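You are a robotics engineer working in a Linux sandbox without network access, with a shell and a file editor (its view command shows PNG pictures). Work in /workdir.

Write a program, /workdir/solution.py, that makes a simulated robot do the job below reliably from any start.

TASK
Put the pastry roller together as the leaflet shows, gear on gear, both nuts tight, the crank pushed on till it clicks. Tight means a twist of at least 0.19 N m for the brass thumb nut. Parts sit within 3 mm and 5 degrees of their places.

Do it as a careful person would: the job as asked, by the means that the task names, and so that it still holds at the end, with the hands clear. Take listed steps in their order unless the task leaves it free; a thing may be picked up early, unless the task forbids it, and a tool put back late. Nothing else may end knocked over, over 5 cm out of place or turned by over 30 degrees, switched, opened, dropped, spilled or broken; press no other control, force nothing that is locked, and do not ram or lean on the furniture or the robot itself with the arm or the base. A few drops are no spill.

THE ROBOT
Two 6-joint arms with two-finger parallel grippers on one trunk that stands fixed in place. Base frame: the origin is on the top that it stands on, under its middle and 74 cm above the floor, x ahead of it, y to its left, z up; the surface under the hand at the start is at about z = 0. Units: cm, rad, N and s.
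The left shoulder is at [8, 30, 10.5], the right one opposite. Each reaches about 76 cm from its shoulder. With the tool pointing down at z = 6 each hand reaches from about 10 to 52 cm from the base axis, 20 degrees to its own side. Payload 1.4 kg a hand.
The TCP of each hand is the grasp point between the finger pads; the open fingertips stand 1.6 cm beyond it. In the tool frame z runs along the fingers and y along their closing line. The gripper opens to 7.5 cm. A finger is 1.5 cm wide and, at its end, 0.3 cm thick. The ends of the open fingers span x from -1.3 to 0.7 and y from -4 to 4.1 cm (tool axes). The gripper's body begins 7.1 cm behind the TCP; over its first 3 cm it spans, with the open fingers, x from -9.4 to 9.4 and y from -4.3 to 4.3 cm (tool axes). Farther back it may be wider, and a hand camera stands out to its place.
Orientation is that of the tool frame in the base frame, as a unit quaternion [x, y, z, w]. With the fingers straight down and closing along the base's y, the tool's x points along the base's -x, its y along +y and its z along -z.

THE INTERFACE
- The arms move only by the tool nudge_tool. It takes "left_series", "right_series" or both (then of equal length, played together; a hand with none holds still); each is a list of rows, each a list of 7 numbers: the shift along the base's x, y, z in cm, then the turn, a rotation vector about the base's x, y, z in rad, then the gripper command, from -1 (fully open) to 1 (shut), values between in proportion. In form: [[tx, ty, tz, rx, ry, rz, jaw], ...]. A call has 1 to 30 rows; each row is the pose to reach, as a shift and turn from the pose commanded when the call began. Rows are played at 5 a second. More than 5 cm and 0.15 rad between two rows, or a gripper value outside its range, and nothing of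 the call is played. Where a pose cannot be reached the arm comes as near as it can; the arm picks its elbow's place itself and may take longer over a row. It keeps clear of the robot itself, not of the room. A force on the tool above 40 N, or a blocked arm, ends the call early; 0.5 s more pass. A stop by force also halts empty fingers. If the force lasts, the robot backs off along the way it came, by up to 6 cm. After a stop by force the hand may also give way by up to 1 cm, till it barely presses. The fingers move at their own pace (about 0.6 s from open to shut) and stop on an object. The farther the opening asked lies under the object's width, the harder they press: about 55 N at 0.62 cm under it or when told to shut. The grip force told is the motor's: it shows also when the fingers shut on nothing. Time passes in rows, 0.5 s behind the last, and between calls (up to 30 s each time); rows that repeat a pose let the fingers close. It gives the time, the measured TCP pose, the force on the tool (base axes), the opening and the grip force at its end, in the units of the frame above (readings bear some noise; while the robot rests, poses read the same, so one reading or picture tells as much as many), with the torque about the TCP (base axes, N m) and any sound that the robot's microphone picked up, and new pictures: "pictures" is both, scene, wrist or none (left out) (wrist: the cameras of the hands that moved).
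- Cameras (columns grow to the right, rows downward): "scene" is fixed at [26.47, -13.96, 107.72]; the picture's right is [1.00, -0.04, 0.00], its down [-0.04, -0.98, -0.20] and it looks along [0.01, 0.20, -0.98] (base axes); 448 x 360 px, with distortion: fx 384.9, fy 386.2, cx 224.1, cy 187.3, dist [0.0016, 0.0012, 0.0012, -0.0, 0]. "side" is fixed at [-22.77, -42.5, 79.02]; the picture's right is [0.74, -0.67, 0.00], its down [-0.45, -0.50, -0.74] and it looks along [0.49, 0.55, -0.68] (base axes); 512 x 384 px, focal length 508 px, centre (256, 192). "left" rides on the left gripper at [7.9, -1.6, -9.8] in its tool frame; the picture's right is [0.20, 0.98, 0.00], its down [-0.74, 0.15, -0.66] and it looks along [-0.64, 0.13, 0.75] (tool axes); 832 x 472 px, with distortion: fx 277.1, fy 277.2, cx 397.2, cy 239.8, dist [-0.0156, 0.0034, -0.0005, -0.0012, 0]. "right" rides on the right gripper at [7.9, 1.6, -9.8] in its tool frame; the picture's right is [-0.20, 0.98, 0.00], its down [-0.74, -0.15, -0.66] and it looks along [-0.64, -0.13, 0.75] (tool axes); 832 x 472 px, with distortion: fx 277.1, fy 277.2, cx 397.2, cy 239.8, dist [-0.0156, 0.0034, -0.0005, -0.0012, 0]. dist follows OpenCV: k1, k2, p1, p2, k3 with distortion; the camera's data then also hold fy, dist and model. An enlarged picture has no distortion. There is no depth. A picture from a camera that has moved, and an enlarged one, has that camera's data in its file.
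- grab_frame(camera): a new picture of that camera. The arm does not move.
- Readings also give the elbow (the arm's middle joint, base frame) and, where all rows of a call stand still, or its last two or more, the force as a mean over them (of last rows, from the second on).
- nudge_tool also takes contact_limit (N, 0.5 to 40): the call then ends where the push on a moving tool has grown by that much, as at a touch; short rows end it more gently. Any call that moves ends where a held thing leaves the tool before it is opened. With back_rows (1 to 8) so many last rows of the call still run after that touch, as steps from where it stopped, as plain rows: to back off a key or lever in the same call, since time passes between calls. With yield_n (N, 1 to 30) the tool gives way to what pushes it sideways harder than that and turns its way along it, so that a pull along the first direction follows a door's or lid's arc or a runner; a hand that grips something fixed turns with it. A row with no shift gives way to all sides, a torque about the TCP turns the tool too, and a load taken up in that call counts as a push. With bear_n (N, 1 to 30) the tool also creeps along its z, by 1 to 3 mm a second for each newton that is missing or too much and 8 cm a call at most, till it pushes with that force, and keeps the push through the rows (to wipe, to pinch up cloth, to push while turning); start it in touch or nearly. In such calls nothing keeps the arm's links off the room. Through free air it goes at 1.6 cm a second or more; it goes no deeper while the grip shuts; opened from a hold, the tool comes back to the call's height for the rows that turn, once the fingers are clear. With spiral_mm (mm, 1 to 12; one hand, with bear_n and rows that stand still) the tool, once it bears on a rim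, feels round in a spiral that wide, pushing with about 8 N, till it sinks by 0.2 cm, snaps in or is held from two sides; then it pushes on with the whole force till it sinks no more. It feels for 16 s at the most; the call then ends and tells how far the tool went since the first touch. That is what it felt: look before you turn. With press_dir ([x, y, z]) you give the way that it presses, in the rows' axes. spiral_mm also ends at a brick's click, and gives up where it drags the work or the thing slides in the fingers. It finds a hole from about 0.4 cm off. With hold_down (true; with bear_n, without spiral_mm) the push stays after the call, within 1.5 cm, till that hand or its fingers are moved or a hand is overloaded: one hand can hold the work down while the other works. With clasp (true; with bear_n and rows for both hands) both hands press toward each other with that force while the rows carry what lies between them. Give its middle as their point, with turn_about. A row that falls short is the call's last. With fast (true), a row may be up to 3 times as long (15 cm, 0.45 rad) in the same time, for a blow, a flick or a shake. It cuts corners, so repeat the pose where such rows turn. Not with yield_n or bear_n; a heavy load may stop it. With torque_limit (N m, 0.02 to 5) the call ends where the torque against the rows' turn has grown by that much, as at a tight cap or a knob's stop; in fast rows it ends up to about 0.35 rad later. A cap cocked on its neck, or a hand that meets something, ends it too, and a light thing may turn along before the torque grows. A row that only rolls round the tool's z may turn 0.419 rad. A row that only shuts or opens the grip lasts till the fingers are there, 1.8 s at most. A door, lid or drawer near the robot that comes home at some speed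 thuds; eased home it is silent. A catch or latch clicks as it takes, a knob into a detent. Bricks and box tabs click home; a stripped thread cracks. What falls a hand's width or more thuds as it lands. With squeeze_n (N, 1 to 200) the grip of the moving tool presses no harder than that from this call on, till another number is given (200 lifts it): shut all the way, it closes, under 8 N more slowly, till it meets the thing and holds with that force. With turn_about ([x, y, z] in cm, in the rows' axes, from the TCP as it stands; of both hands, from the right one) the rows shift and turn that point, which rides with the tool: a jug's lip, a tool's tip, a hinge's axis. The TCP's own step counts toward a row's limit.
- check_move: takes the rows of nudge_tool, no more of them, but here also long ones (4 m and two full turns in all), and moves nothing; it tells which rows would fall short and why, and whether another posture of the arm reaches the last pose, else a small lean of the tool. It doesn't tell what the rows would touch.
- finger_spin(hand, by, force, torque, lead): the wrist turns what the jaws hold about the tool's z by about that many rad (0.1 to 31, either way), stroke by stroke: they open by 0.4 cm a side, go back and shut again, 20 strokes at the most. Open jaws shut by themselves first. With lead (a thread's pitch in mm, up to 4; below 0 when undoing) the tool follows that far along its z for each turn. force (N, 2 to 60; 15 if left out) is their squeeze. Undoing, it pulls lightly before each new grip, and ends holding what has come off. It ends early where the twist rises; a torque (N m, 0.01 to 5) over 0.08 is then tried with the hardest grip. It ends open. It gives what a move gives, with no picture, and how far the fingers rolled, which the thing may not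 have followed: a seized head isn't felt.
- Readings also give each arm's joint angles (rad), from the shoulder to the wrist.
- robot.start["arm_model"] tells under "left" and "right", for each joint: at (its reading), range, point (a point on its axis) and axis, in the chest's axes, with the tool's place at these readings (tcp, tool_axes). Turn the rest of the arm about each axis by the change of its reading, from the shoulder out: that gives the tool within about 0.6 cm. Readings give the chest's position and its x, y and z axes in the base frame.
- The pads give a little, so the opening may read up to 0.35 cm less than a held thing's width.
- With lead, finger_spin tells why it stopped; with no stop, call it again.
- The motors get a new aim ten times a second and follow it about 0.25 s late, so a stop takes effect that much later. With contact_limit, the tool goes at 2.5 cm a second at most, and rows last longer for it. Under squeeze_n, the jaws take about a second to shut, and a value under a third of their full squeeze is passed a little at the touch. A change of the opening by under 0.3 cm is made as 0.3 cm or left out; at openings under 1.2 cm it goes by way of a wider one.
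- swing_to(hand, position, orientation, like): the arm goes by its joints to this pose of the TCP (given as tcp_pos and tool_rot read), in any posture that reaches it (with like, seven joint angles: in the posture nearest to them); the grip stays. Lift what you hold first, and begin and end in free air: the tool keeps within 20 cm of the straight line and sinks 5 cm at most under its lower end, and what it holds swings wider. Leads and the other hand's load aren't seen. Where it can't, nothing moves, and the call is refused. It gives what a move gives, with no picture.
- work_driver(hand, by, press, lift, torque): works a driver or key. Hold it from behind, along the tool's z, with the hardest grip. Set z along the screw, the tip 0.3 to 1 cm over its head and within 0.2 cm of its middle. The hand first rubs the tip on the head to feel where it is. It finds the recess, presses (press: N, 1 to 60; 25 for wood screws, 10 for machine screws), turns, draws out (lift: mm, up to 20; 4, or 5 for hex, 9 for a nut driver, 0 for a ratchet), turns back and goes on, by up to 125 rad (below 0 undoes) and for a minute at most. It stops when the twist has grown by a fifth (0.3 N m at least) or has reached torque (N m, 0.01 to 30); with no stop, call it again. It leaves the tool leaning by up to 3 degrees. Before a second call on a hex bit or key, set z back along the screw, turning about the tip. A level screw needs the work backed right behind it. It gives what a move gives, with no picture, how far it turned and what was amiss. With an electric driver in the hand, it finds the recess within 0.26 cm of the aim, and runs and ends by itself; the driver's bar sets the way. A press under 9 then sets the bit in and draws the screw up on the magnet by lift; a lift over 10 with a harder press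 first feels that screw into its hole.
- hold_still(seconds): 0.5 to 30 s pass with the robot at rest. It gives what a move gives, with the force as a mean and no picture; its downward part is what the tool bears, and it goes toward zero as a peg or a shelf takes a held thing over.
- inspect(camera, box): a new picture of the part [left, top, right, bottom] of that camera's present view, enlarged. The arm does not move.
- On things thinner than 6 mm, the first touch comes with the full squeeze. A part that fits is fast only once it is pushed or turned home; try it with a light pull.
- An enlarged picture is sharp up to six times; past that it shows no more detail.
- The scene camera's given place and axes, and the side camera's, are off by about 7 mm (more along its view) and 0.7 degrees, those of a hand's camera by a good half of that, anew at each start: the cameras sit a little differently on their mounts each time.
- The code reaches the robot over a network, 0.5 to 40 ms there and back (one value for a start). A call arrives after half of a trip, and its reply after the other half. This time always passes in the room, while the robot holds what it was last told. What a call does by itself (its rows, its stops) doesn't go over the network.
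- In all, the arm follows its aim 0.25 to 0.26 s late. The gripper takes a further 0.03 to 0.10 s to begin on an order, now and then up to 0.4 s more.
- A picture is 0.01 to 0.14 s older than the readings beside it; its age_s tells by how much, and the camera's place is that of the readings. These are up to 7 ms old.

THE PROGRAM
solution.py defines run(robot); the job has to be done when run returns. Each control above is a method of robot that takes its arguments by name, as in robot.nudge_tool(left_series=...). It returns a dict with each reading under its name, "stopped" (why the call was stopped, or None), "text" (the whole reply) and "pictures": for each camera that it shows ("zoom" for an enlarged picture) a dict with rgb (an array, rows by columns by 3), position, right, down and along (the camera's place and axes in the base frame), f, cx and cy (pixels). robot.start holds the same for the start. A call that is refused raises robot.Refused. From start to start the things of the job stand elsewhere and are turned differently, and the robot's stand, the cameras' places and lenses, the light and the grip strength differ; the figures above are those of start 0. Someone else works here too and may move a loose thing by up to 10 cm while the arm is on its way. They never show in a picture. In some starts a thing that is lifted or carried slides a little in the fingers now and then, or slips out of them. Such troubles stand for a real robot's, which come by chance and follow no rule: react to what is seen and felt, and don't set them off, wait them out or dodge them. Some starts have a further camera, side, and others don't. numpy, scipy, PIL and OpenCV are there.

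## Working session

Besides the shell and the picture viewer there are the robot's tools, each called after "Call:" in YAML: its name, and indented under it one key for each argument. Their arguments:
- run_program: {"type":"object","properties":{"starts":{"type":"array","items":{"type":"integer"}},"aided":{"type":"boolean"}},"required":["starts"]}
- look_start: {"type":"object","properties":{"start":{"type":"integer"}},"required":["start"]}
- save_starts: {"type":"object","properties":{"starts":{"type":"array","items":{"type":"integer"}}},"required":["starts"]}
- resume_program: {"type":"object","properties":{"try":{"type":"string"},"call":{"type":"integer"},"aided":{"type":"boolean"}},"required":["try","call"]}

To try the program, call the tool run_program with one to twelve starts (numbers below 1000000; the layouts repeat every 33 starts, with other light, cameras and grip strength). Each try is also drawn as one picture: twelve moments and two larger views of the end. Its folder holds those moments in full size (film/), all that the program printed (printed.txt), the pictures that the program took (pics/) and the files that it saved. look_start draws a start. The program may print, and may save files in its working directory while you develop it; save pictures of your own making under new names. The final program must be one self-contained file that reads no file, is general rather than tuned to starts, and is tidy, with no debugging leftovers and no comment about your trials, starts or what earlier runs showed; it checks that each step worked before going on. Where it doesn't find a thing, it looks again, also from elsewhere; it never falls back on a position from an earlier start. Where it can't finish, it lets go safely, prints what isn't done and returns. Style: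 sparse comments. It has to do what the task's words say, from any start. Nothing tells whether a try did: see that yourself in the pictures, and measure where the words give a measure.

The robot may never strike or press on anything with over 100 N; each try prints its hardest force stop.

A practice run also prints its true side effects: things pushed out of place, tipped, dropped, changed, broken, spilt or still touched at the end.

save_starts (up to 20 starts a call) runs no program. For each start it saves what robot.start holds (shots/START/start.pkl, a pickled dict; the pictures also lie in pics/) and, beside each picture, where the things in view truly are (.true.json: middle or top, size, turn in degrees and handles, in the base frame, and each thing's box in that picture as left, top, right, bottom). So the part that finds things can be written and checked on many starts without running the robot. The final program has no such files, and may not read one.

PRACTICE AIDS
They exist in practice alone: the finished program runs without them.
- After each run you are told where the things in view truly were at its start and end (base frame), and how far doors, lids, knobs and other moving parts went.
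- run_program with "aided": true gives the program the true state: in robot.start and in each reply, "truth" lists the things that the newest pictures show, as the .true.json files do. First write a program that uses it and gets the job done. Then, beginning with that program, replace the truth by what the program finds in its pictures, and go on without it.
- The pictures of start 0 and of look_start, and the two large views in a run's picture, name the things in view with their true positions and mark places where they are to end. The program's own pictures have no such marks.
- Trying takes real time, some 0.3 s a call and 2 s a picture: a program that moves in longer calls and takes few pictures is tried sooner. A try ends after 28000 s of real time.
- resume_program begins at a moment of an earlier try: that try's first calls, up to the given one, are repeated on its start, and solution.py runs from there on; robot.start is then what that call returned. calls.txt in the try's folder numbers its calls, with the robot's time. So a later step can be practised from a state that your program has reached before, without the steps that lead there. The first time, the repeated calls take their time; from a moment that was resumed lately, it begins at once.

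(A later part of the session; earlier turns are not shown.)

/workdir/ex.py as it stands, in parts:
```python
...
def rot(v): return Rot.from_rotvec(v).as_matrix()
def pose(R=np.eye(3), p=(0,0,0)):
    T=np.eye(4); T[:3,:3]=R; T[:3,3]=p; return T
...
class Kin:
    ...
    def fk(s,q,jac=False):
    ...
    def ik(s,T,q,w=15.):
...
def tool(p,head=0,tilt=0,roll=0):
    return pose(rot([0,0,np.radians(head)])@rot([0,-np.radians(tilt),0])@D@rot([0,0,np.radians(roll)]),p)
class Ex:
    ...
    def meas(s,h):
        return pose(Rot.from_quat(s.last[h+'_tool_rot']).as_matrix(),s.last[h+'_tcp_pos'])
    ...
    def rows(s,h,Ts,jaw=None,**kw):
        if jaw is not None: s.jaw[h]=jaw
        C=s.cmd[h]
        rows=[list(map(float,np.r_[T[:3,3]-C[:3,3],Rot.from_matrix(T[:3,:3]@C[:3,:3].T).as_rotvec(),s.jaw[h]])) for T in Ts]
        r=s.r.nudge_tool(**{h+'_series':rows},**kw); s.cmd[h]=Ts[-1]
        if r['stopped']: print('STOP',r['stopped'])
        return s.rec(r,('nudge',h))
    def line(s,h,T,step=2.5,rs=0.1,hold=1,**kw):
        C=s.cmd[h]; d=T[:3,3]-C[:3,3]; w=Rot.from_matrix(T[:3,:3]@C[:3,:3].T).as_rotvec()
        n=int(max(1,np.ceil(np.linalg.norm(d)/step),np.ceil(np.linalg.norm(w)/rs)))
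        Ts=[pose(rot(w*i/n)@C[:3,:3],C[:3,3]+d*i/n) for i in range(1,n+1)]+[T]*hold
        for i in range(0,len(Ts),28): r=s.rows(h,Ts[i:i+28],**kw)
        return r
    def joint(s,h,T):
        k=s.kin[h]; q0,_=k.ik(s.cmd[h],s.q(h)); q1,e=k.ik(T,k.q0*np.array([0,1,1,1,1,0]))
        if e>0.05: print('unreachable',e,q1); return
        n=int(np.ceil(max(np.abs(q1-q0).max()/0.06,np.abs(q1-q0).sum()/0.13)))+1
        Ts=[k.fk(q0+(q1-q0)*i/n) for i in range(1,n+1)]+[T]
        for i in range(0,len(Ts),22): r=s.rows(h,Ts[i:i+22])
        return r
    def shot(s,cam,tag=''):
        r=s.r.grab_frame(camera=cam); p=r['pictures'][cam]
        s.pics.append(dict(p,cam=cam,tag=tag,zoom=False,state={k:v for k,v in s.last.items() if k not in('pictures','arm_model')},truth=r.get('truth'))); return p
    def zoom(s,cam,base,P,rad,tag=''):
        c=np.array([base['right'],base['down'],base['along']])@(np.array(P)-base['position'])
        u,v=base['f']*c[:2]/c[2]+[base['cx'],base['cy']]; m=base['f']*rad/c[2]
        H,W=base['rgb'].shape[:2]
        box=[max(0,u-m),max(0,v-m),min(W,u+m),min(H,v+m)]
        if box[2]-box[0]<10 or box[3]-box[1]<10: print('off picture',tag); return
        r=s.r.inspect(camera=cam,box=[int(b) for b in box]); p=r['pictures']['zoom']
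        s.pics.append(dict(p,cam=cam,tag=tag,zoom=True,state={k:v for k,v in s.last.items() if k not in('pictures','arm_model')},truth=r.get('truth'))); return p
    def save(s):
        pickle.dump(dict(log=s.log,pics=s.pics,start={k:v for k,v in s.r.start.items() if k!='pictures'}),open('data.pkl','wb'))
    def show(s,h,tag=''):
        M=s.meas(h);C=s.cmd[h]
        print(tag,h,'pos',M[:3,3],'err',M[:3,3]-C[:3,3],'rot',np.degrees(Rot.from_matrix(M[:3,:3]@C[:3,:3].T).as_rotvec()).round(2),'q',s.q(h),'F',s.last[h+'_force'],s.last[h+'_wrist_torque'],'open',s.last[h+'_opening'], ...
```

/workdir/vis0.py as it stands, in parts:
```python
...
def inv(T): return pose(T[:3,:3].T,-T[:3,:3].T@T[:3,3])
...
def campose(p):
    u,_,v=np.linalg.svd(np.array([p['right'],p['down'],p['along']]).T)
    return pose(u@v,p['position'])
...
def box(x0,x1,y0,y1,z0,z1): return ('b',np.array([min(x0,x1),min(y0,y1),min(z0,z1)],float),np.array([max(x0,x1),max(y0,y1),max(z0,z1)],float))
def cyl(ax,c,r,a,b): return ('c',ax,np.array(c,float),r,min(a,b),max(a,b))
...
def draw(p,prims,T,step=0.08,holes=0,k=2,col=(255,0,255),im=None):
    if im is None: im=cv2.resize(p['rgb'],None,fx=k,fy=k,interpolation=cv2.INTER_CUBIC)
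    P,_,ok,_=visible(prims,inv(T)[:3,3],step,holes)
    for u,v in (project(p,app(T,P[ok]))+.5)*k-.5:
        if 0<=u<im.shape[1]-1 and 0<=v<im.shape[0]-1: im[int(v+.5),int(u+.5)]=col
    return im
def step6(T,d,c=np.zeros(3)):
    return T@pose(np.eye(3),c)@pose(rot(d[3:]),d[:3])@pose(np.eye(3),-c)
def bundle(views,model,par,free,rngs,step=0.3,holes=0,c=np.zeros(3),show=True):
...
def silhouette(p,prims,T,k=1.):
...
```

View /workdir/tmp/a.png

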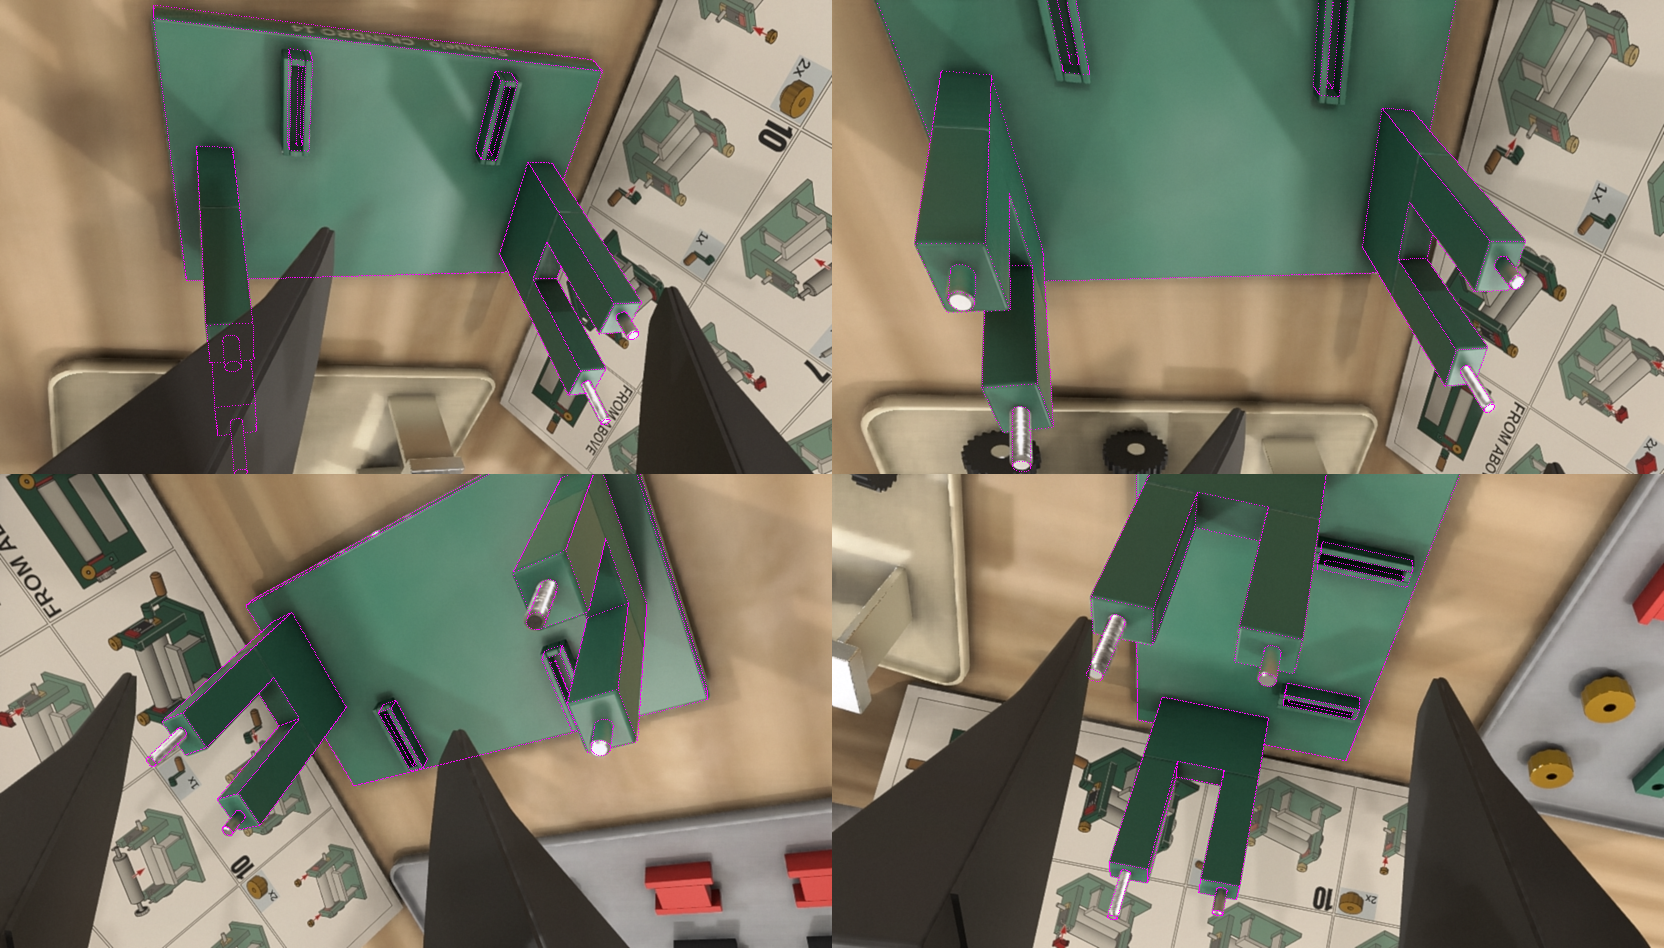

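```bash
cd /workdir; cat > m_parts.py <<'E'
from vis0 import *
from scipy.optimize import minimize
d=pickle.load(open('runs/005_start0/data.pkl','rb'))
def block(p):
    g=type('o',(),p);L=[]
    for x0,x1,w in((-g.xo,-g.xi,1.7),(-g.xi,g.xi,g.yc),(g.xi,g.xo,1.7)):
        if 'zn' in p: L+=[box(x0,x1,-w,w,0,g.zn),box(x0,x1,-w,-g.yn,g.zn,g.h),box(x0,x1,g.yn,w,g.zn,g.h)]
        else: L+=[box(x0,x1,-w,w,0,g.h)]
    return L
def cap(p):
    g=type('o',(),p);return [box(-g.w,g.w,-3.5,3.5,0,g.h),cyl(2,[0,-g.y],g.r,g.h-.05,g.h+.05),cyl(2,[0,g.y],g.r,g.h-.05,g.h+.05)]
def cap2(p):
    g=type('o',(),p);return [box(-g.w,g.w,-3.5,3.5,0,g.h),cyl(2,[0,-g.y],g.r,g.h,g.h+.5),cyl(2,[0,g.y],g.r,g.h,g.h+.5)]
def col(p,c):
    a=p['rgb'].astype(float);s=a.sum(2)+30;r,g,b=a[...,0]/s,a[...,1]/s,a[...,2]/s
    return {'b':(g-b>0.08),'s':(s<280)&(abs(r-b)<.05),'p':r-g>0.15,'c':g-r>0.03,'n':g-b>.05}[c].astype(np.float32)
ims=[]
for c,P,model,par,tags,holes in (('b',[30.8,43.4,.4],block,dict(xo=1.35,xi=.87,yc=1.3,yn=.55,zn=.6,h=1.8),['b0','b1','b2'],0),('s',[30.8,37,.4],block,dict(xo=1.35,xi=.87,yc=1.3,yn=.55,zn=2.6,h=3.8),['s0','s1','s2'],0),('p',[30.8,30.6,.4],block,dict(xo=1.35,xi=.87,yc=1.3,h=1.45),['p0','p1'],0),('c',[41.5,37.8,.4],cap,dict(w=.9,h=1.1,y=2.55,r=.37),['c2','c3'],2)):
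    views=[]
    for t in tags:
        p=[p for p in d['pics'] if p['tag']==t][0];C=campose(p)
        C=pose(rot(np.radians([0.5,-3.2,-1.3]))@C[:3,:3],C[:3,3]+[-1.1,0,.3]);T=inv(C)@pose(rot([0,0,-np.pi/2]),P)
        m=cv2.resize(col(p,c),None,fx=.5,fy=.5,interpolation=cv2.INTER_AREA)
        s=silhouette(p,model(par),T,.5).astype(np.float32);ring=cv2.dilate(s,np.ones((15,15)))-s
        sc=cv2.filter2D(m,-1,(s-ring)[::1,::1],borderType=cv2.BORDER_CONSTANT);H,W=m.shape
        yy,xx=np.mgrid[:H,:W];sc[np.hypot(yy-H//2,xx-W//2)>(70 if c!='c' else 45)]=-1e9
        v,u=np.unravel_index(sc.argmax(),sc.shape);T[:2,3]+=np.array([u-W//2,v-H//2])*2*T[2,3]/p['f']
        f=lambda x:step6(T,np.r_[x[:3]*.1,x[3:]*.01])
        x=minimize(lambda x:-(silhouette(p,model(par),f(x),.5)*(2*m-1)).sum()+3*x@x,np.zeros(6),method='Powell',options=dict(xtol=.05,ftol=1e-3)).x
        views.append(dict(pics=[p],T=f(x)))
    bundle(views,model,par,[],[10,8,6],0.1,holes,show=False)
    bundle(views,model,par,list(par),[10,10,8,8,6,6,5,4,4,3,3,2,2],0.1,holes)
    for v in views: ims.append(draw(v['pics'][0],model(par),v['T'],k=1,step=.03,holes=holes)[40:440,216:616])
ims+=[ims[0]*0]*(-len(ims)%5)
cv2.imwrite('tmp/a.png',np.vstack([np.hstack(ims[k:k+5]) for k in range(0,len(ims),5)])[...,::-1])
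E
python3 m_parts.py
```

```text
n 1090 med 0.32127582917979847 {'xo': 1.333, 'xi': 0.874, 'yc': 1.248, 'yn': 0.591, 'zn': 0.659, 'h': 1.774}
n 1513 med 0.26202022930850044 {'xo': 1.347, 'xi': 0.883, 'yc': 1.259, 'yn': 0.574, 'zn': 2.734, 'h': 3.836}
n 573 med 0.16204246831767652 {'xo': 1.344, 'xi': 0.879, 'yc': 1.264, 'h': 1.428}
n 585 med 0.120299636805221 {'w': 0.894, 'h': 1.105, 'y': 2.55, 'r': 0.37}
```

View /workdir/tmp/a.png

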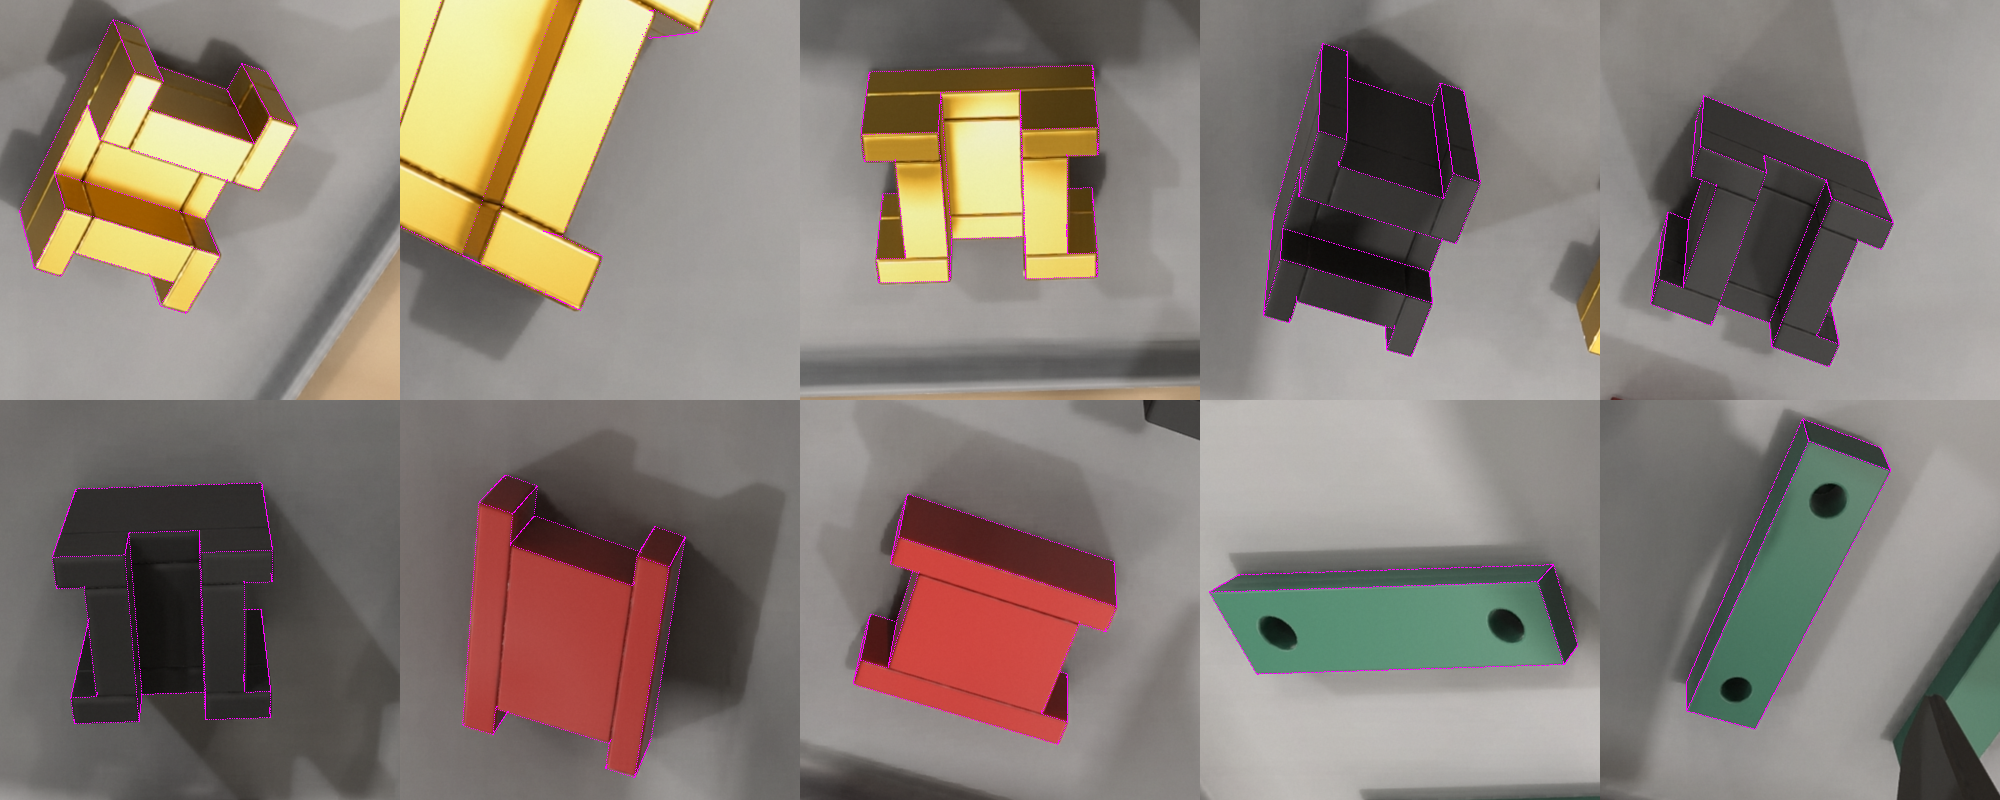

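```bash
cd /workdir; cp ex.py solution.py; cat >> solution.py <<'E'
def run(robot):
    e=Ex(robot)
    try:
        h='right'
        e.line(h,tool([36,-32,15],0,10))
        O={'L':([31.5,-27.5,2.3],3.5),'l':([30.3,-18.1,2.3],12),'G':([28.9,-8,2.3],4),'S':([25,-25,2.3],3.5),'s':([23.5,-15.9,2.3],12),'k':([38.8,-26.9,1.5],5),'t':([41.5,-14.1,4.2],8)}
        for i,(T,ps) in enumerate([(tool([30,-20,13],0,0,0),'LlGsk'),(tool([33,-30,8],0,0,0),'Lk'),(tool([33,-28,10],0,0,-85),'LSkt'),(tool([35,-27,9],0,0,75),'Lk'),(tool([36,-22,14],0,0,0),'t'),(tool([36,-13,14],25,5,25),'t'),(tool([28,-9,9],35,0,100),'Gl'),(tool([27,-12,10],35,0,30),'Gl')]):
            e.joint(h,T); e.show(h,i)
            p=e.shot(h,f'r{i}')
            for c in ps: e.zoom(h,p,*O[c],f'{c}{i}')
        e.joint(h,tool([30,-30,15],0,0))
        h='left'
        e.line(h,tool([36,30,20],0,20))
        e.joint(h,tool([29.3,11.7,19],-90,10,0)@pose(rot([0,0,0])))
        e.joint(h,pose(rot(np.radians([-8,-6,0]))@tool([0,0,0],-89)[:3,:3],[29.3,11.7,18]))
        e.shot(h,'g0')
        e.line(h,tool([29.3,11.7,13],-89));e.show(h)
        e.line(h,tool([29.3,11.7,9.5],-89));e.show(h)
        e.shot(h,'g1')
        e.line(h,e.cmd[h],hold=4,jaw=1);e.show(h,'shut')
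        e.shot(h,'g2')
        for k in range(4):
            e.line(h,tool([29.3-1.5*(k+1),11.7,9.5],-89),step=.5);e.show(h,'drag')
        c=np.array([31.4,11.5,0]);T0=e.cmd[h]
        for k in range(1,7):
            R=rot([0,0,np.radians(10*k)]);e.line(h,pose(R,c-R@c)@T0,step=.5,rs=.05);e.show(h,'turn')
        e.shot(h,'g3')
        e.line(h,e.cmd[h],hold=4,jaw=-1);e.show(h,'open')
        e.shot('scene','end')
    finally: e.save()
E
```

```text
(no output)
```

Call:
run_program:
  starts: [0]

```text
start 0: the program ran to its end; ended at 73 s after 64 calls; force stops 0; side effects: none; picture: runs/006_start0/film.png
truly, at the start (base frame, cm): dough roller frame middle [37.4, 11.5, 7.8], turned -179.0 degrees; brass bearing middle [24.0, 43.4, 1.3], turned -90.0 degrees; brass bearing middle [30.8, 43.4, 1.3], turned -90.0 degrees; spacer block middle [24.0, 37.0, 2.3], turned -90.0 degrees; spacer block middle [30.8, 37.0, 2.3], turned -90.0 degrees; pressure block middle [24.0, 30.6, 1.1], turned -90.0 degrees; pressure block middle [30.8, 30.6, 1.1], turned -90.0 degrees; long-axle roller middle [30.3, -18.1, 2.3], turned 172.0 degrees; short-axle roller middle [23.5, -15.9, 2.3], turned 171.0 degrees; feed table middle [41.5, -14.1, 4.2], turned -98.0 degrees; cheek cap middle [41.5, 43.6, 1.0], turned -90.0 degrees; cheek cap middle [41.5, 37.8, 1.0], turned -90.0 degrees; crank middle [38.8, -26.9, 1.5], turned -8.0 degrees; brass thumb nut middle [38.0, 31.0, 1.2], turned -90.0 degrees; brass thumb nut middle [44.5, 31.0, 1.2], turned -90.0 degrees; grey tray middle [34.5, 37.0, 0.6], turned -90.0 degrees
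truly, at the end (base frame, cm): dough roller frame middle [28.4, 15.7, 8.2], turned -125.0 degrees; brass bearing middle [23.5, 45.0, 1.3], turned -93.0 degrees; brass bearing middle [30.3, 44.7, 1.3], turned -93.0 degrees; spacer block middle [23.3, 38.6, 2.3], turned -93.0 degrees; spacer block middle [30.1, 38.3, 2.3], turned -93.0 degrees; pressure block middle [23.0, 32.2, 1.1], turned -93.0 degrees; pressure block middle [29.8, 31.9, 1.1], turned -93.0 degrees; long-axle roller middle [30.3, -18.1, 2.3], turned 173.0 degrees; short-axle roller middle [23.5, -15.9, 2.3], turned 172.0 degrees; feed table middle [41.5, -14.1, 4.2], turned -98.0 degrees; cheek cap middle [41.0, 44.4, 1.0], turned -93.0 degrees; cheek cap middle [40.8, 38.6, 1.0], turned -93.0 degrees; crank middle [37.0, -21.5, 1.5], turned -6.0 degrees; brass thumb nut middle [37.0, 32.0, 1.2], turned -93.0 degrees; brass thumb nut middle [43.5, 31.7, 1.2], turned -93.0 degrees; cream tray middle [32.3, -18.4, 0.6], turned -98.0 degrees
rr [ 0.05 -0.02  0.41] rot [-0.73 -0.25  0.13] q [ 0.766  0.197  1.569  1.363  1.564 -0.785] F [0.7, 0.8, 1.5] [-0.01, 0.08, -0.02] open 7.49 0.0
 left pos [29.38 11.6  10.04] err [ 0.08 -0.1   0.54] rot [-0.81 -0.33  0.13] q [ 0.768  0.201  1.698  1.229  1.564 -0.785] F [1.3, 0.6, 2.0] [0.03, 0.05, 0.0] open 7.49 0.0
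shut left pos [28.73 11.7   9.85] err [-0.57  0.    0.35] rot [-0.5   1.29  1.19] q [ 0.77   0.206  1.702  1.244  1.548 -0.763] F [1.8, -1.0, 2.5] [0.21, 0.86, 0.35] open 1.6 55.4
drag left pos [28.57 11.65  9.84] err [ 0.77 -0.05  0.34] rot [-0.89 -0.41  1.51] q [ 0.782  0.18   1.733  1.213  1.566 -0.745] F [8.9, -2.7, 4.8] [0.17, 1.17, 0.26] open 1.66 55.3
drag left pos [28.19 11.63  9.83] err [ 1.89 -0.07  0.33] rot [-1.12 -2.12  1.43] q [ 0.801  0.147  1.772  1.183  1.585 -0.728] F [14.4, -2.0, 5.3] [0.31, 2.19, 0.35] open 1.66 55.4
drag left pos [27.6  11.68  9.84] err [ 2.8  -0.02  0.34] rot [-1.1  -4.39  1.35] q [ 0.831  0.108  1.815  1.152  1.616 -0.702] F [16.7, -2.1, 5.6] [0.17, 2.0, 0.26] open 1.66 55.7
drag left pos [27.08 11.69  9.8 ] err [ 3.78 -0.01  0.3 ] rot [-0.91 -6.98  1.27] q [ 0.862  0.072  1.861  1.119  1.653 -0.674] F [18.1, 1.9, 3.7] [-0.23, 1.7, 0.24] open 1.66 55.2
turn left pos [26.25 11.53  9.84] err [2.862 1.24  0.34 ] rot [ 1.25 -5.34  0.95] q [ 0.867  0.112  1.819  1.168  1.656 -0.496] F [11.0, 10.2, -0.3] [-0.82, 1.57, 0.3] open 1.66 55.1
turn left pos [25.45 11.16  9.85] err [1.73  2.242 0.35 ] rot [ 2.98 -3.16  1.36] q [ 0.866  0.161  1.765  1.223  1.646 -0.316] F [8.1, 12.6, 0.2] [-1.11, 1.51, 0.49] open 1.66 55.5
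turn left pos [24.83 10.69 10.  ] err [0.545 3.067 0.5  ] rot [4.83 0.16 0.79] q [ 0.855  0.22   1.696  1.292  1.623 -0.157] F [4.4, 12.8, 0.8] [-0.89, 0.79, 0.24] open 1.66 54.7
turn left pos [24.42 10.17 10.11] err [-0.646  3.723  0.61 ] rot [ 6.27  2.69 -2.18] q [ 0.852  0.269  1.641  1.346  1.609 -0.04 ] F [1.0, 13.3, -0.7] [-0.87, 0.85, -0.11] open 1.66 55.4
turn left pos [24.02  9.43 10.27] err [-2.02   4.006  0.77 ] rot [ 7.3   6.18 -3.21] q [0.841 0.328 1.573 1.407 1.581 0.105] F [-3.6, 14.5, -2.4] [-0.92, 0.57, -0.16] open 1.66 55.1
turn left pos [23.77  8.45 10.45] err [-3.407  3.865  0.95 ] rot [ 6.84  9.03 -2.61] q [0.822 0.372 1.517 1.45  1.543 0.267] F [-6.0, 10.5, -1.2] [-0.54, 0.47, -0.25] open 1.66 54.9
open left pos [26.92  4.89  9.68] err [-0.257  0.305  0.18 ] rot [ 0.06  0.69 -0.55] q [0.831 0.384 1.48  1.286 1.562 0.316] F [-1.6, 3.2, -0.5] [-0.02, 0.07, -0.05] open 7.49 0.0
```

```bash
cd /workdir; d=$(ls -d runs/* | tail -1); echo $d; python3 - <<E
import pickle,cv2,numpy as np
d=pickle.load(open('$d/data.pkl','rb'))
ims=[]
for p in d['pics']:
    if p['zoom']:
        i=np.ascontiguousarray(cv2.resize(p['rgb'][:,100:732],(400,300),interpolation=cv2.INTER_AREA));cv2.putText(i,p['tag'],(4,16),0,.6,(255,0,255),1);ims.append(i)
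ims+=[ims[0]*0]*(-len(ims)%5)
cv2.imwrite('tmp/a.png',np.vstack([np.hstack(ims[k:k+5]) for k in range(0,len(ims),5)])[...,::-1])
E
```

```text
runs/006_start0
```

View /workdir/tmp/a.png

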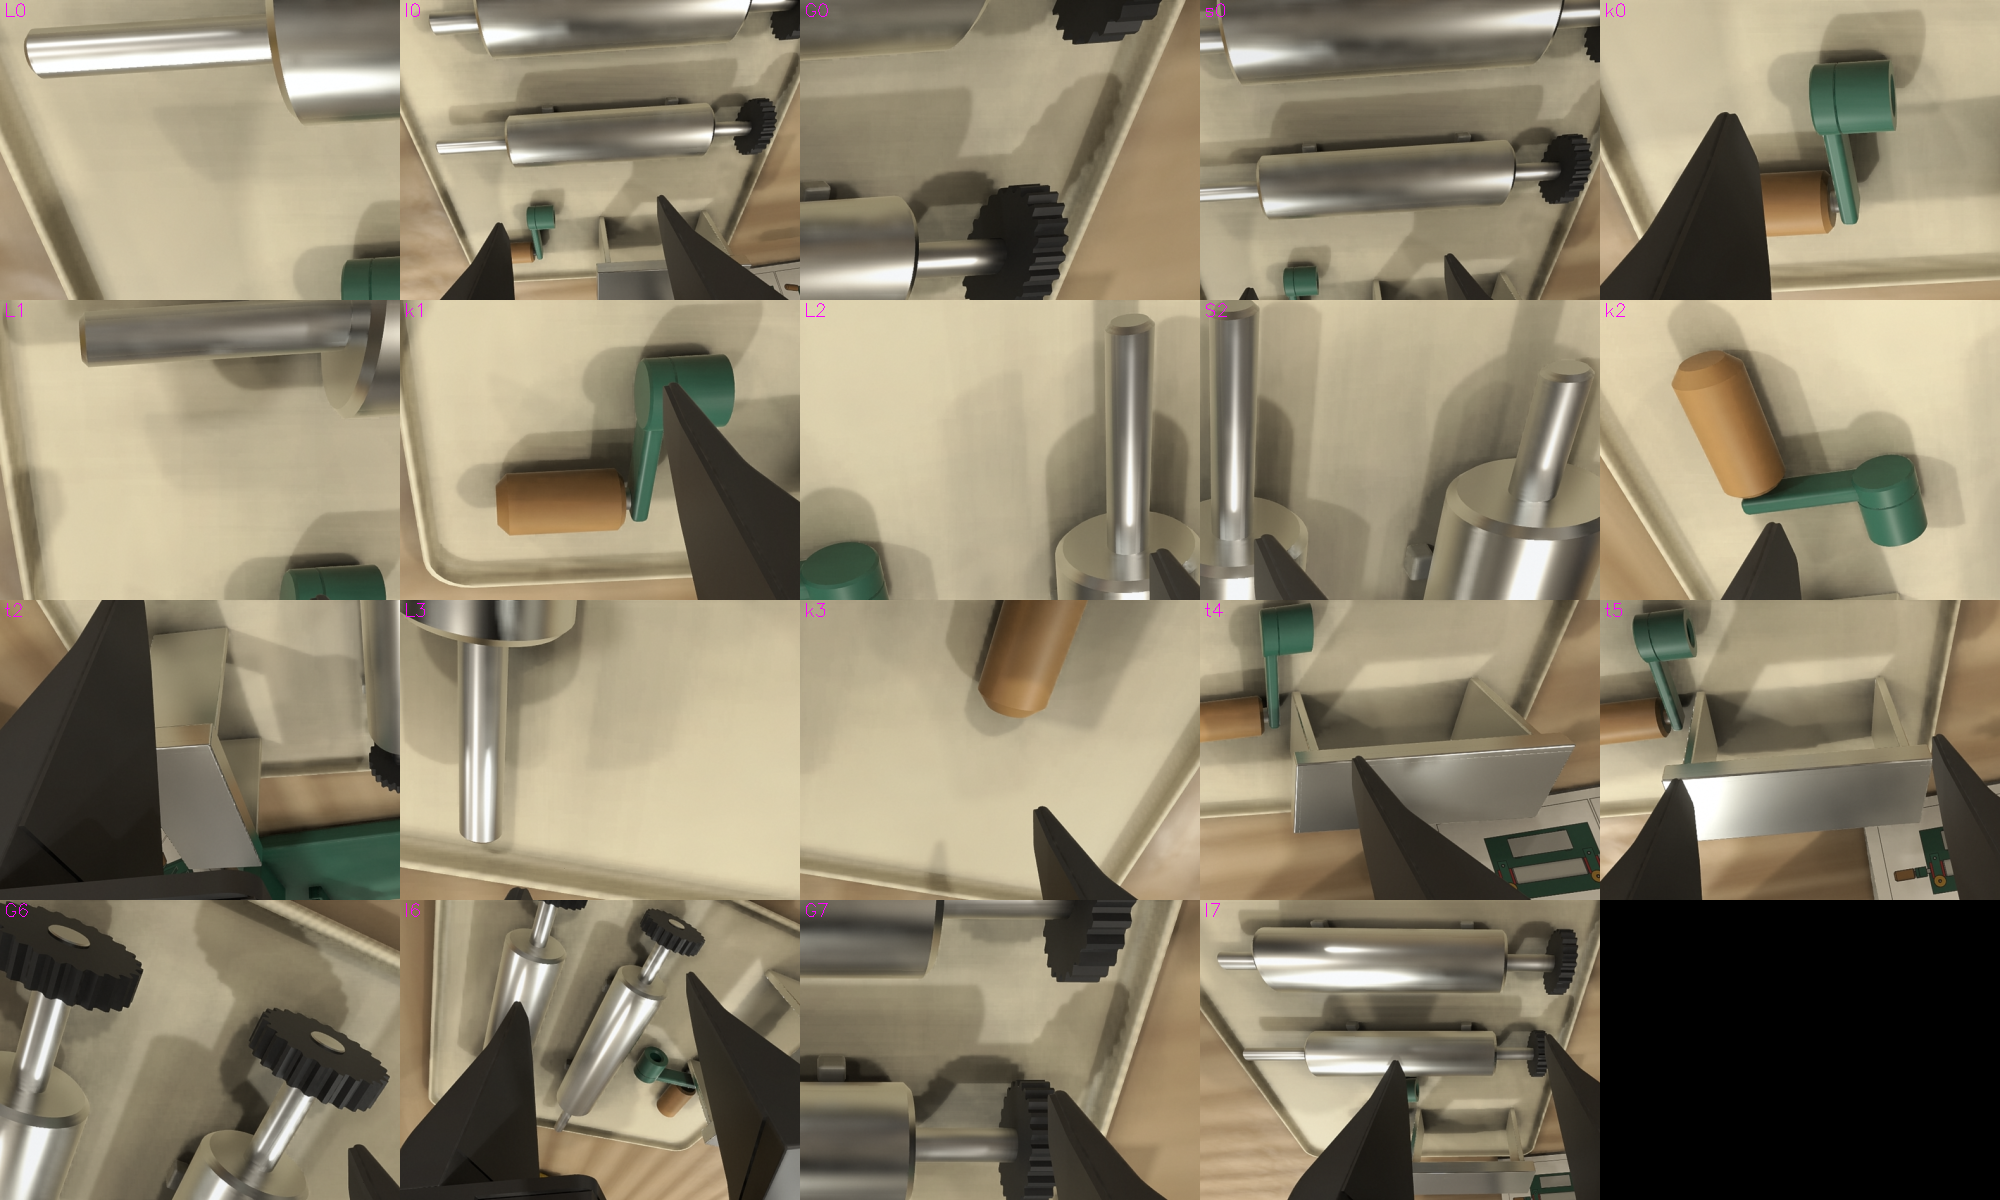

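```bash
cd /workdir; d=runs/006_start0; python3 - <<E
import pickle,cv2,numpy as np
d=pickle.load(open('$d/data.pkl','rb'))
ims=[cv2.resize(p['rgb'],(640,int(640*p['rgb'].shape[0]/p['rgb'].shape[1])))[:363] for p in d['pics'] if p['tag'] in('g0','g1','g2','g3','end')]
f=cv2.imread('$d/film/11_'+[x for x in __import__('os').listdir('$d/film') if x.startswith('11_')][0][3:])[...,::-1];print(f.shape)
ims.append(cv2.resize(f,(640,363)))
cv2.imwrite('tmp/a.png',np.vstack([np.hstack(ims[k:k+3]) for k in range(0,len(ims),3)])[...,::-1])
print(cv2.imread('$d/film.png').shape)
E
```

```text
(400, 640, 3)
(1000, 1280, 3)
```

View /workdir/tmp/a.png

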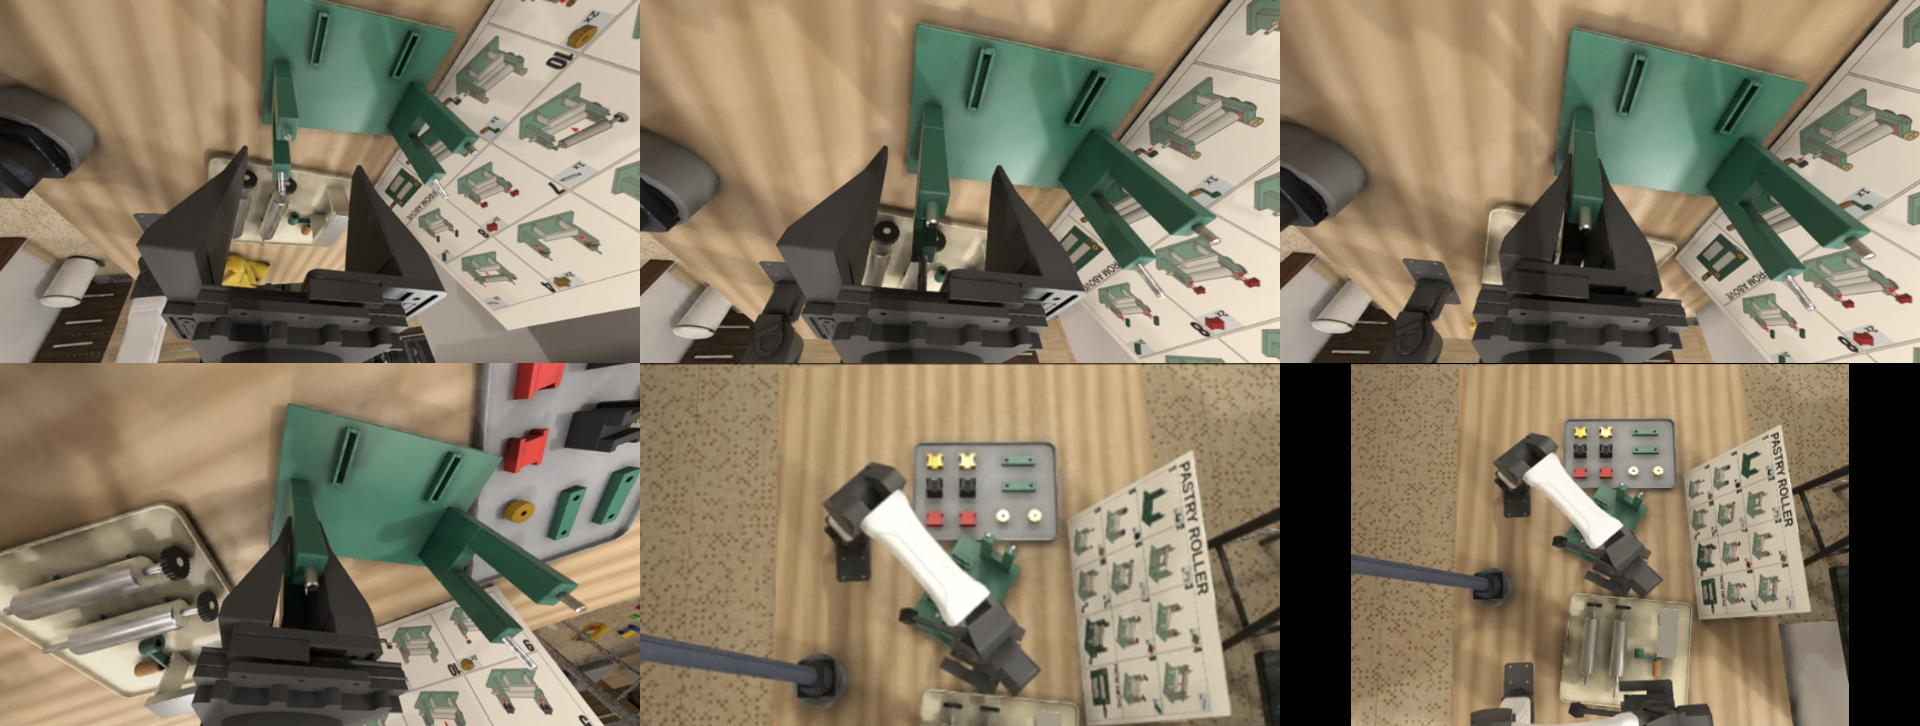

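View /workdir/runs/006_start0/film.png

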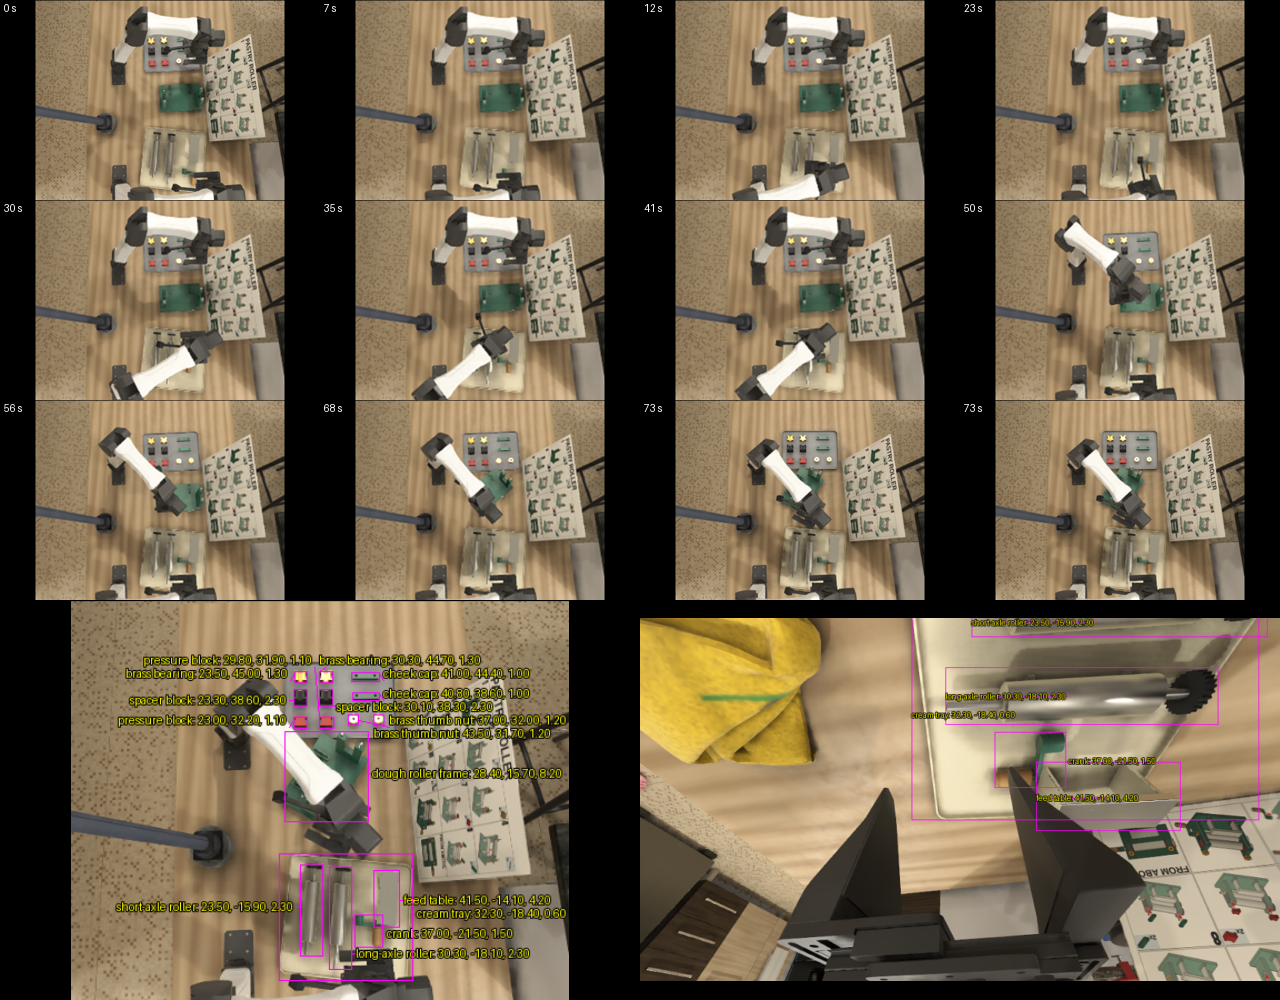

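```bash
cd /workdir; cp ex.py solution.py; cat >> solution.py <<'E'
def run(robot):
    e=Ex(robot); rng=np.random.default_rng(0)
    fr=[t for t in robot.start['truth'] if 'frame' in t['name']][0]; F=np.array(fr['centre'])
    try:
      for h in('left','right'):
        k=e.kin[h]; sg=1 if h=='left' else -1
        home=tool([30,30*sg,24],0,22)
        e.line(h,tool([36,30*sg,17],0,12)); e.joint(h,home)
        n=0
        while n<22:
            p=F+[rng.uniform(-18,8),rng.uniform(-16,16),0];p[2]=rng.uniform(20,27)
            head=np.degrees(np.arctan2(p[1]-30*sg,p[0]-6))
            T=tool(p,head,rng.uniform(8,45),0);T=pose(rot(T[:3,0]*rng.uniform(-.35,.35))@T[:3,:3]@rot([0,0,rng.uniform(-1.9,1.9)]),p)
            q,err=k.ik(T,k.q0*np.array([0,1,1,1,1,0]))
            if err>.01 or np.any(q<k.lim[:,0]+.05) or np.any(q>k.lim[:,1]-.05) or abs(q[0])>1.1 or p[1]*sg<-22: continue
            cam=T[:3,3]+T[:3,:3]@[7.9,-1.6*sg,-9.8]; d=T[:3,:3].T@(F-cam); d/=np.linalg.norm(d)
            if d@np.array([-.45,.1*sg,.89])<.93: continue
            e.joint(h,T); e.shot(h,'cal'); n+=1
        e.joint(h,tool([28,30*sg,16],0,10))
        if h=='left':
            q0,_=k.ik(e.cmd[h],e.q(h))
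            for j in range(6):
                for d in (.004,.008,.012,.016,.020,.024,.028,.024,.020,.016,.012,.008,.004,0):
                    q=q0.copy();q[j]+=d*(1 if j<3 else 1.5); e.rows(h,[k.fk(q)]); e.log[-1]+=(j,q)
        for jaw in(-1,-.5,0,.5,1):
            e.line(h,e.cmd[h],hold=4,jaw=jaw); p=e.shot(h,f'jaw{jaw}'); e.zoom(h,p,e.meas(h)[:3,3],4.5,f'jaw{jaw}')
        e.line(h,e.cmd[h],hold=4,jaw=-1)
        e.joint(h,tool([25,45*sg,20],30*sg,15))
    finally: e.save()
E
```

```text
(no output)
```

Call:
run_program:
  starts: [2,9]
  aided: true

```text
start 2: the program ran to its end; ended at 368 s after 240 calls; force stops 0; side effects: none; picture: runs/007_start2/film.png
truly, at the start (base frame, cm): dough roller frame middle [28.1, 9.4, 7.8], turned 47.0 degrees; brass bearing middle [23.8, 42.5, 1.3], turned -90.0 degrees; brass bearing middle [30.6, 42.5, 1.3], turned -90.0 degrees; spacer block middle [23.8, 36.1, 2.3], turned -90.0 degrees; spacer block middle [30.6, 36.1, 2.3], turned -90.0 degrees; pressure block middle [23.8, 29.7, 1.1], turned -90.0 degrees; pressure block middle [30.6, 29.7, 1.1], turned -90.0 degrees; long-axle roller middle [31.6, -21.9, 2.3], turned -179.0 degrees; short-axle roller middle [24.6, -21.0, 2.3], turned -177.0 degrees; feed table middle [42.7, -16.8, 4.2], turned -59.0 degrees; cheek cap middle [41.3, 42.7, 1.0], turned -90.0 degrees; cheek cap middle [41.3, 36.9, 1.0], turned -90.0 degrees; crank middle [41.7, -29.0, 1.5], turned 3.0 degrees; brass thumb nut middle [37.8, 30.1, 1.2], turned -90.0 degrees; brass thumb nut middle [44.3, 30.1, 1.2], turned -90.0 degrees; grey tray middle [34.3, 36.1, 0.6], turned -90.0 degrees
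truly, at the end (base frame, cm): dough roller frame middle [28.1, 9.4, 7.8], turned 47.0 degrees; brass bearing middle [23.8, 42.5, 1.3], turned -90.0 degrees; brass bearing middle [30.6, 42.5, 1.3], turned -90.0 degrees; spacer block middle [23.8, 36.1, 2.3], turned -90.0 degrees; spacer block middle [30.6, 36.1, 2.3], turned -90.0 degrees; pressure block middle [23.8, 29.7, 1.1], turned -90.0 degrees; pressure block middle [30.6, 29.7, 1.1], turned -90.0 degrees; long-axle roller middle [31.6, -21.9, 2.3], turned -179.0 degrees; short-axle roller middle [24.6, -21.0, 2.3], turned -177.0 degrees; feed table middle [42.7, -16.8, 4.2], turned -59.0 degrees; cheek cap middle [41.3, 42.7, 1.0], turned -90.0 degrees; cheek cap middle [41.3, 36.9, 1.0], turned -90.0 degrees; crank middle [41.7, -29.0, 1.5], turned 3.0 degrees; brass thumb nut middle [37.8, 30.1, 1.2], turned -90.0 degrees; brass thumb nut middle [44.3, 30.1, 1.2], turned -90.0 degrees; yellow t-shirt middle [21.2, -50.0, 2.2], its own corners (two of the hem, then the upper outer ends) [[16.1, -52.3, 0.3], [21.6, -49.4, 0.2], [24.4, -56.2, 0.1], [16.8, -38.5, 0.2]], the middle of its top edge [25.7, -46.5, 0.2], 22% lying open

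start 9: the program ran to its end; ended at 378 s after 239 calls; force stops 0; side effects: none; picture: runs/007_start9/film.png
truly, at the start (base frame, cm): dough roller frame middle [31.4, 8.7, 7.8], turned 141.0 degrees; brass bearing middle [23.5, 44.2, 1.3], turned -94.0 degrees; brass bearing middle [30.3, 43.8, 1.3], turned -94.0 degrees; spacer block middle [23.1, 37.8, 2.3], turned -94.0 degrees; spacer block middle [29.9, 37.4, 2.3], turned -94.0 degrees; pressure block middle [22.7, 31.4, 1.1], turned -94.0 degrees; pressure block middle [29.5, 31.0, 1.1], turned -94.0 degrees; long-axle roller middle [31.3, -21.3, 2.3], turned 180.0 degrees; short-axle roller middle [24.3, -20.4, 2.3], turned -177.0 degrees; feed table middle [41.8, -19.6, 4.2], turned 20.0 degrees; cheek cap middle [41.0, 43.2, 1.0], turned -94.0 degrees; cheek cap middle [40.6, 37.4, 1.0], turned -94.0 degrees; crank middle [41.3, -28.4, 1.5], turned 2.0 degrees; brass thumb nut middle [36.7, 30.9, 1.2], turned -94.0 degrees; brass thumb nut middle [43.2, 30.5, 1.2], turned -94.0 degrees; grey tray middle [33.6, 37.1, 0.6], turned -94.0 degrees
truly, at the end (base frame, cm): dough roller frame middle [31.4, 8.7, 7.8], turned 141.0 degrees; brass bearing middle [23.5, 44.2, 1.3], turned -94.0 degrees; brass bearing middle [30.3, 43.8, 1.3], turned -94.0 degrees; spacer block middle [23.1, 37.8, 2.3], turned -94.0 degrees; spacer block middle [29.9, 37.4, 2.3], turned -94.0 degrees; pressure block middle [22.7, 31.4, 1.1], turned -94.0 degrees; pressure block middle [29.5, 31.0, 1.1], turned -94.0 degrees; long-axle roller middle [31.3, -21.3, 2.3], turned 180.0 degrees; short-axle roller middle [24.3, -20.4, 2.3], turned -177.0 degrees; feed table middle [41.8, -19.6,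 4.2], turned 20.0 degrees; cheek cap middle [41.0, 43.2, 1.0], turned -94.0 degrees; cheek cap middle [40.6, 37.4, 1.0], turned -94.0 degrees; crank middle [41.3, -28.4, 1.5], turned 2.0 degrees; brass thumb nut middle [36.7, 30.9, 1.2], turned -94.0 degrees; brass thumb nut middle [43.2, 30.5, 1.2], turned -94.0 degrees; yellow t-shirt middle [21.2, -50.0, 2.2], its own corners (two of the hem, then the upper outer ends) [[16.1, -52.3, 0.3], [21.6, -49.4, 0.2], [24.4, -56.2, 0.1], [16.8, -38.5, 0.2]], the middle of its top edge [25.7, -46.5, 0.2], 22% lying open
```

```bash
ls /workdir/runs
```

```text
002_start1
004_start0
005_start0
006_start0
007_start2
007_start9
```

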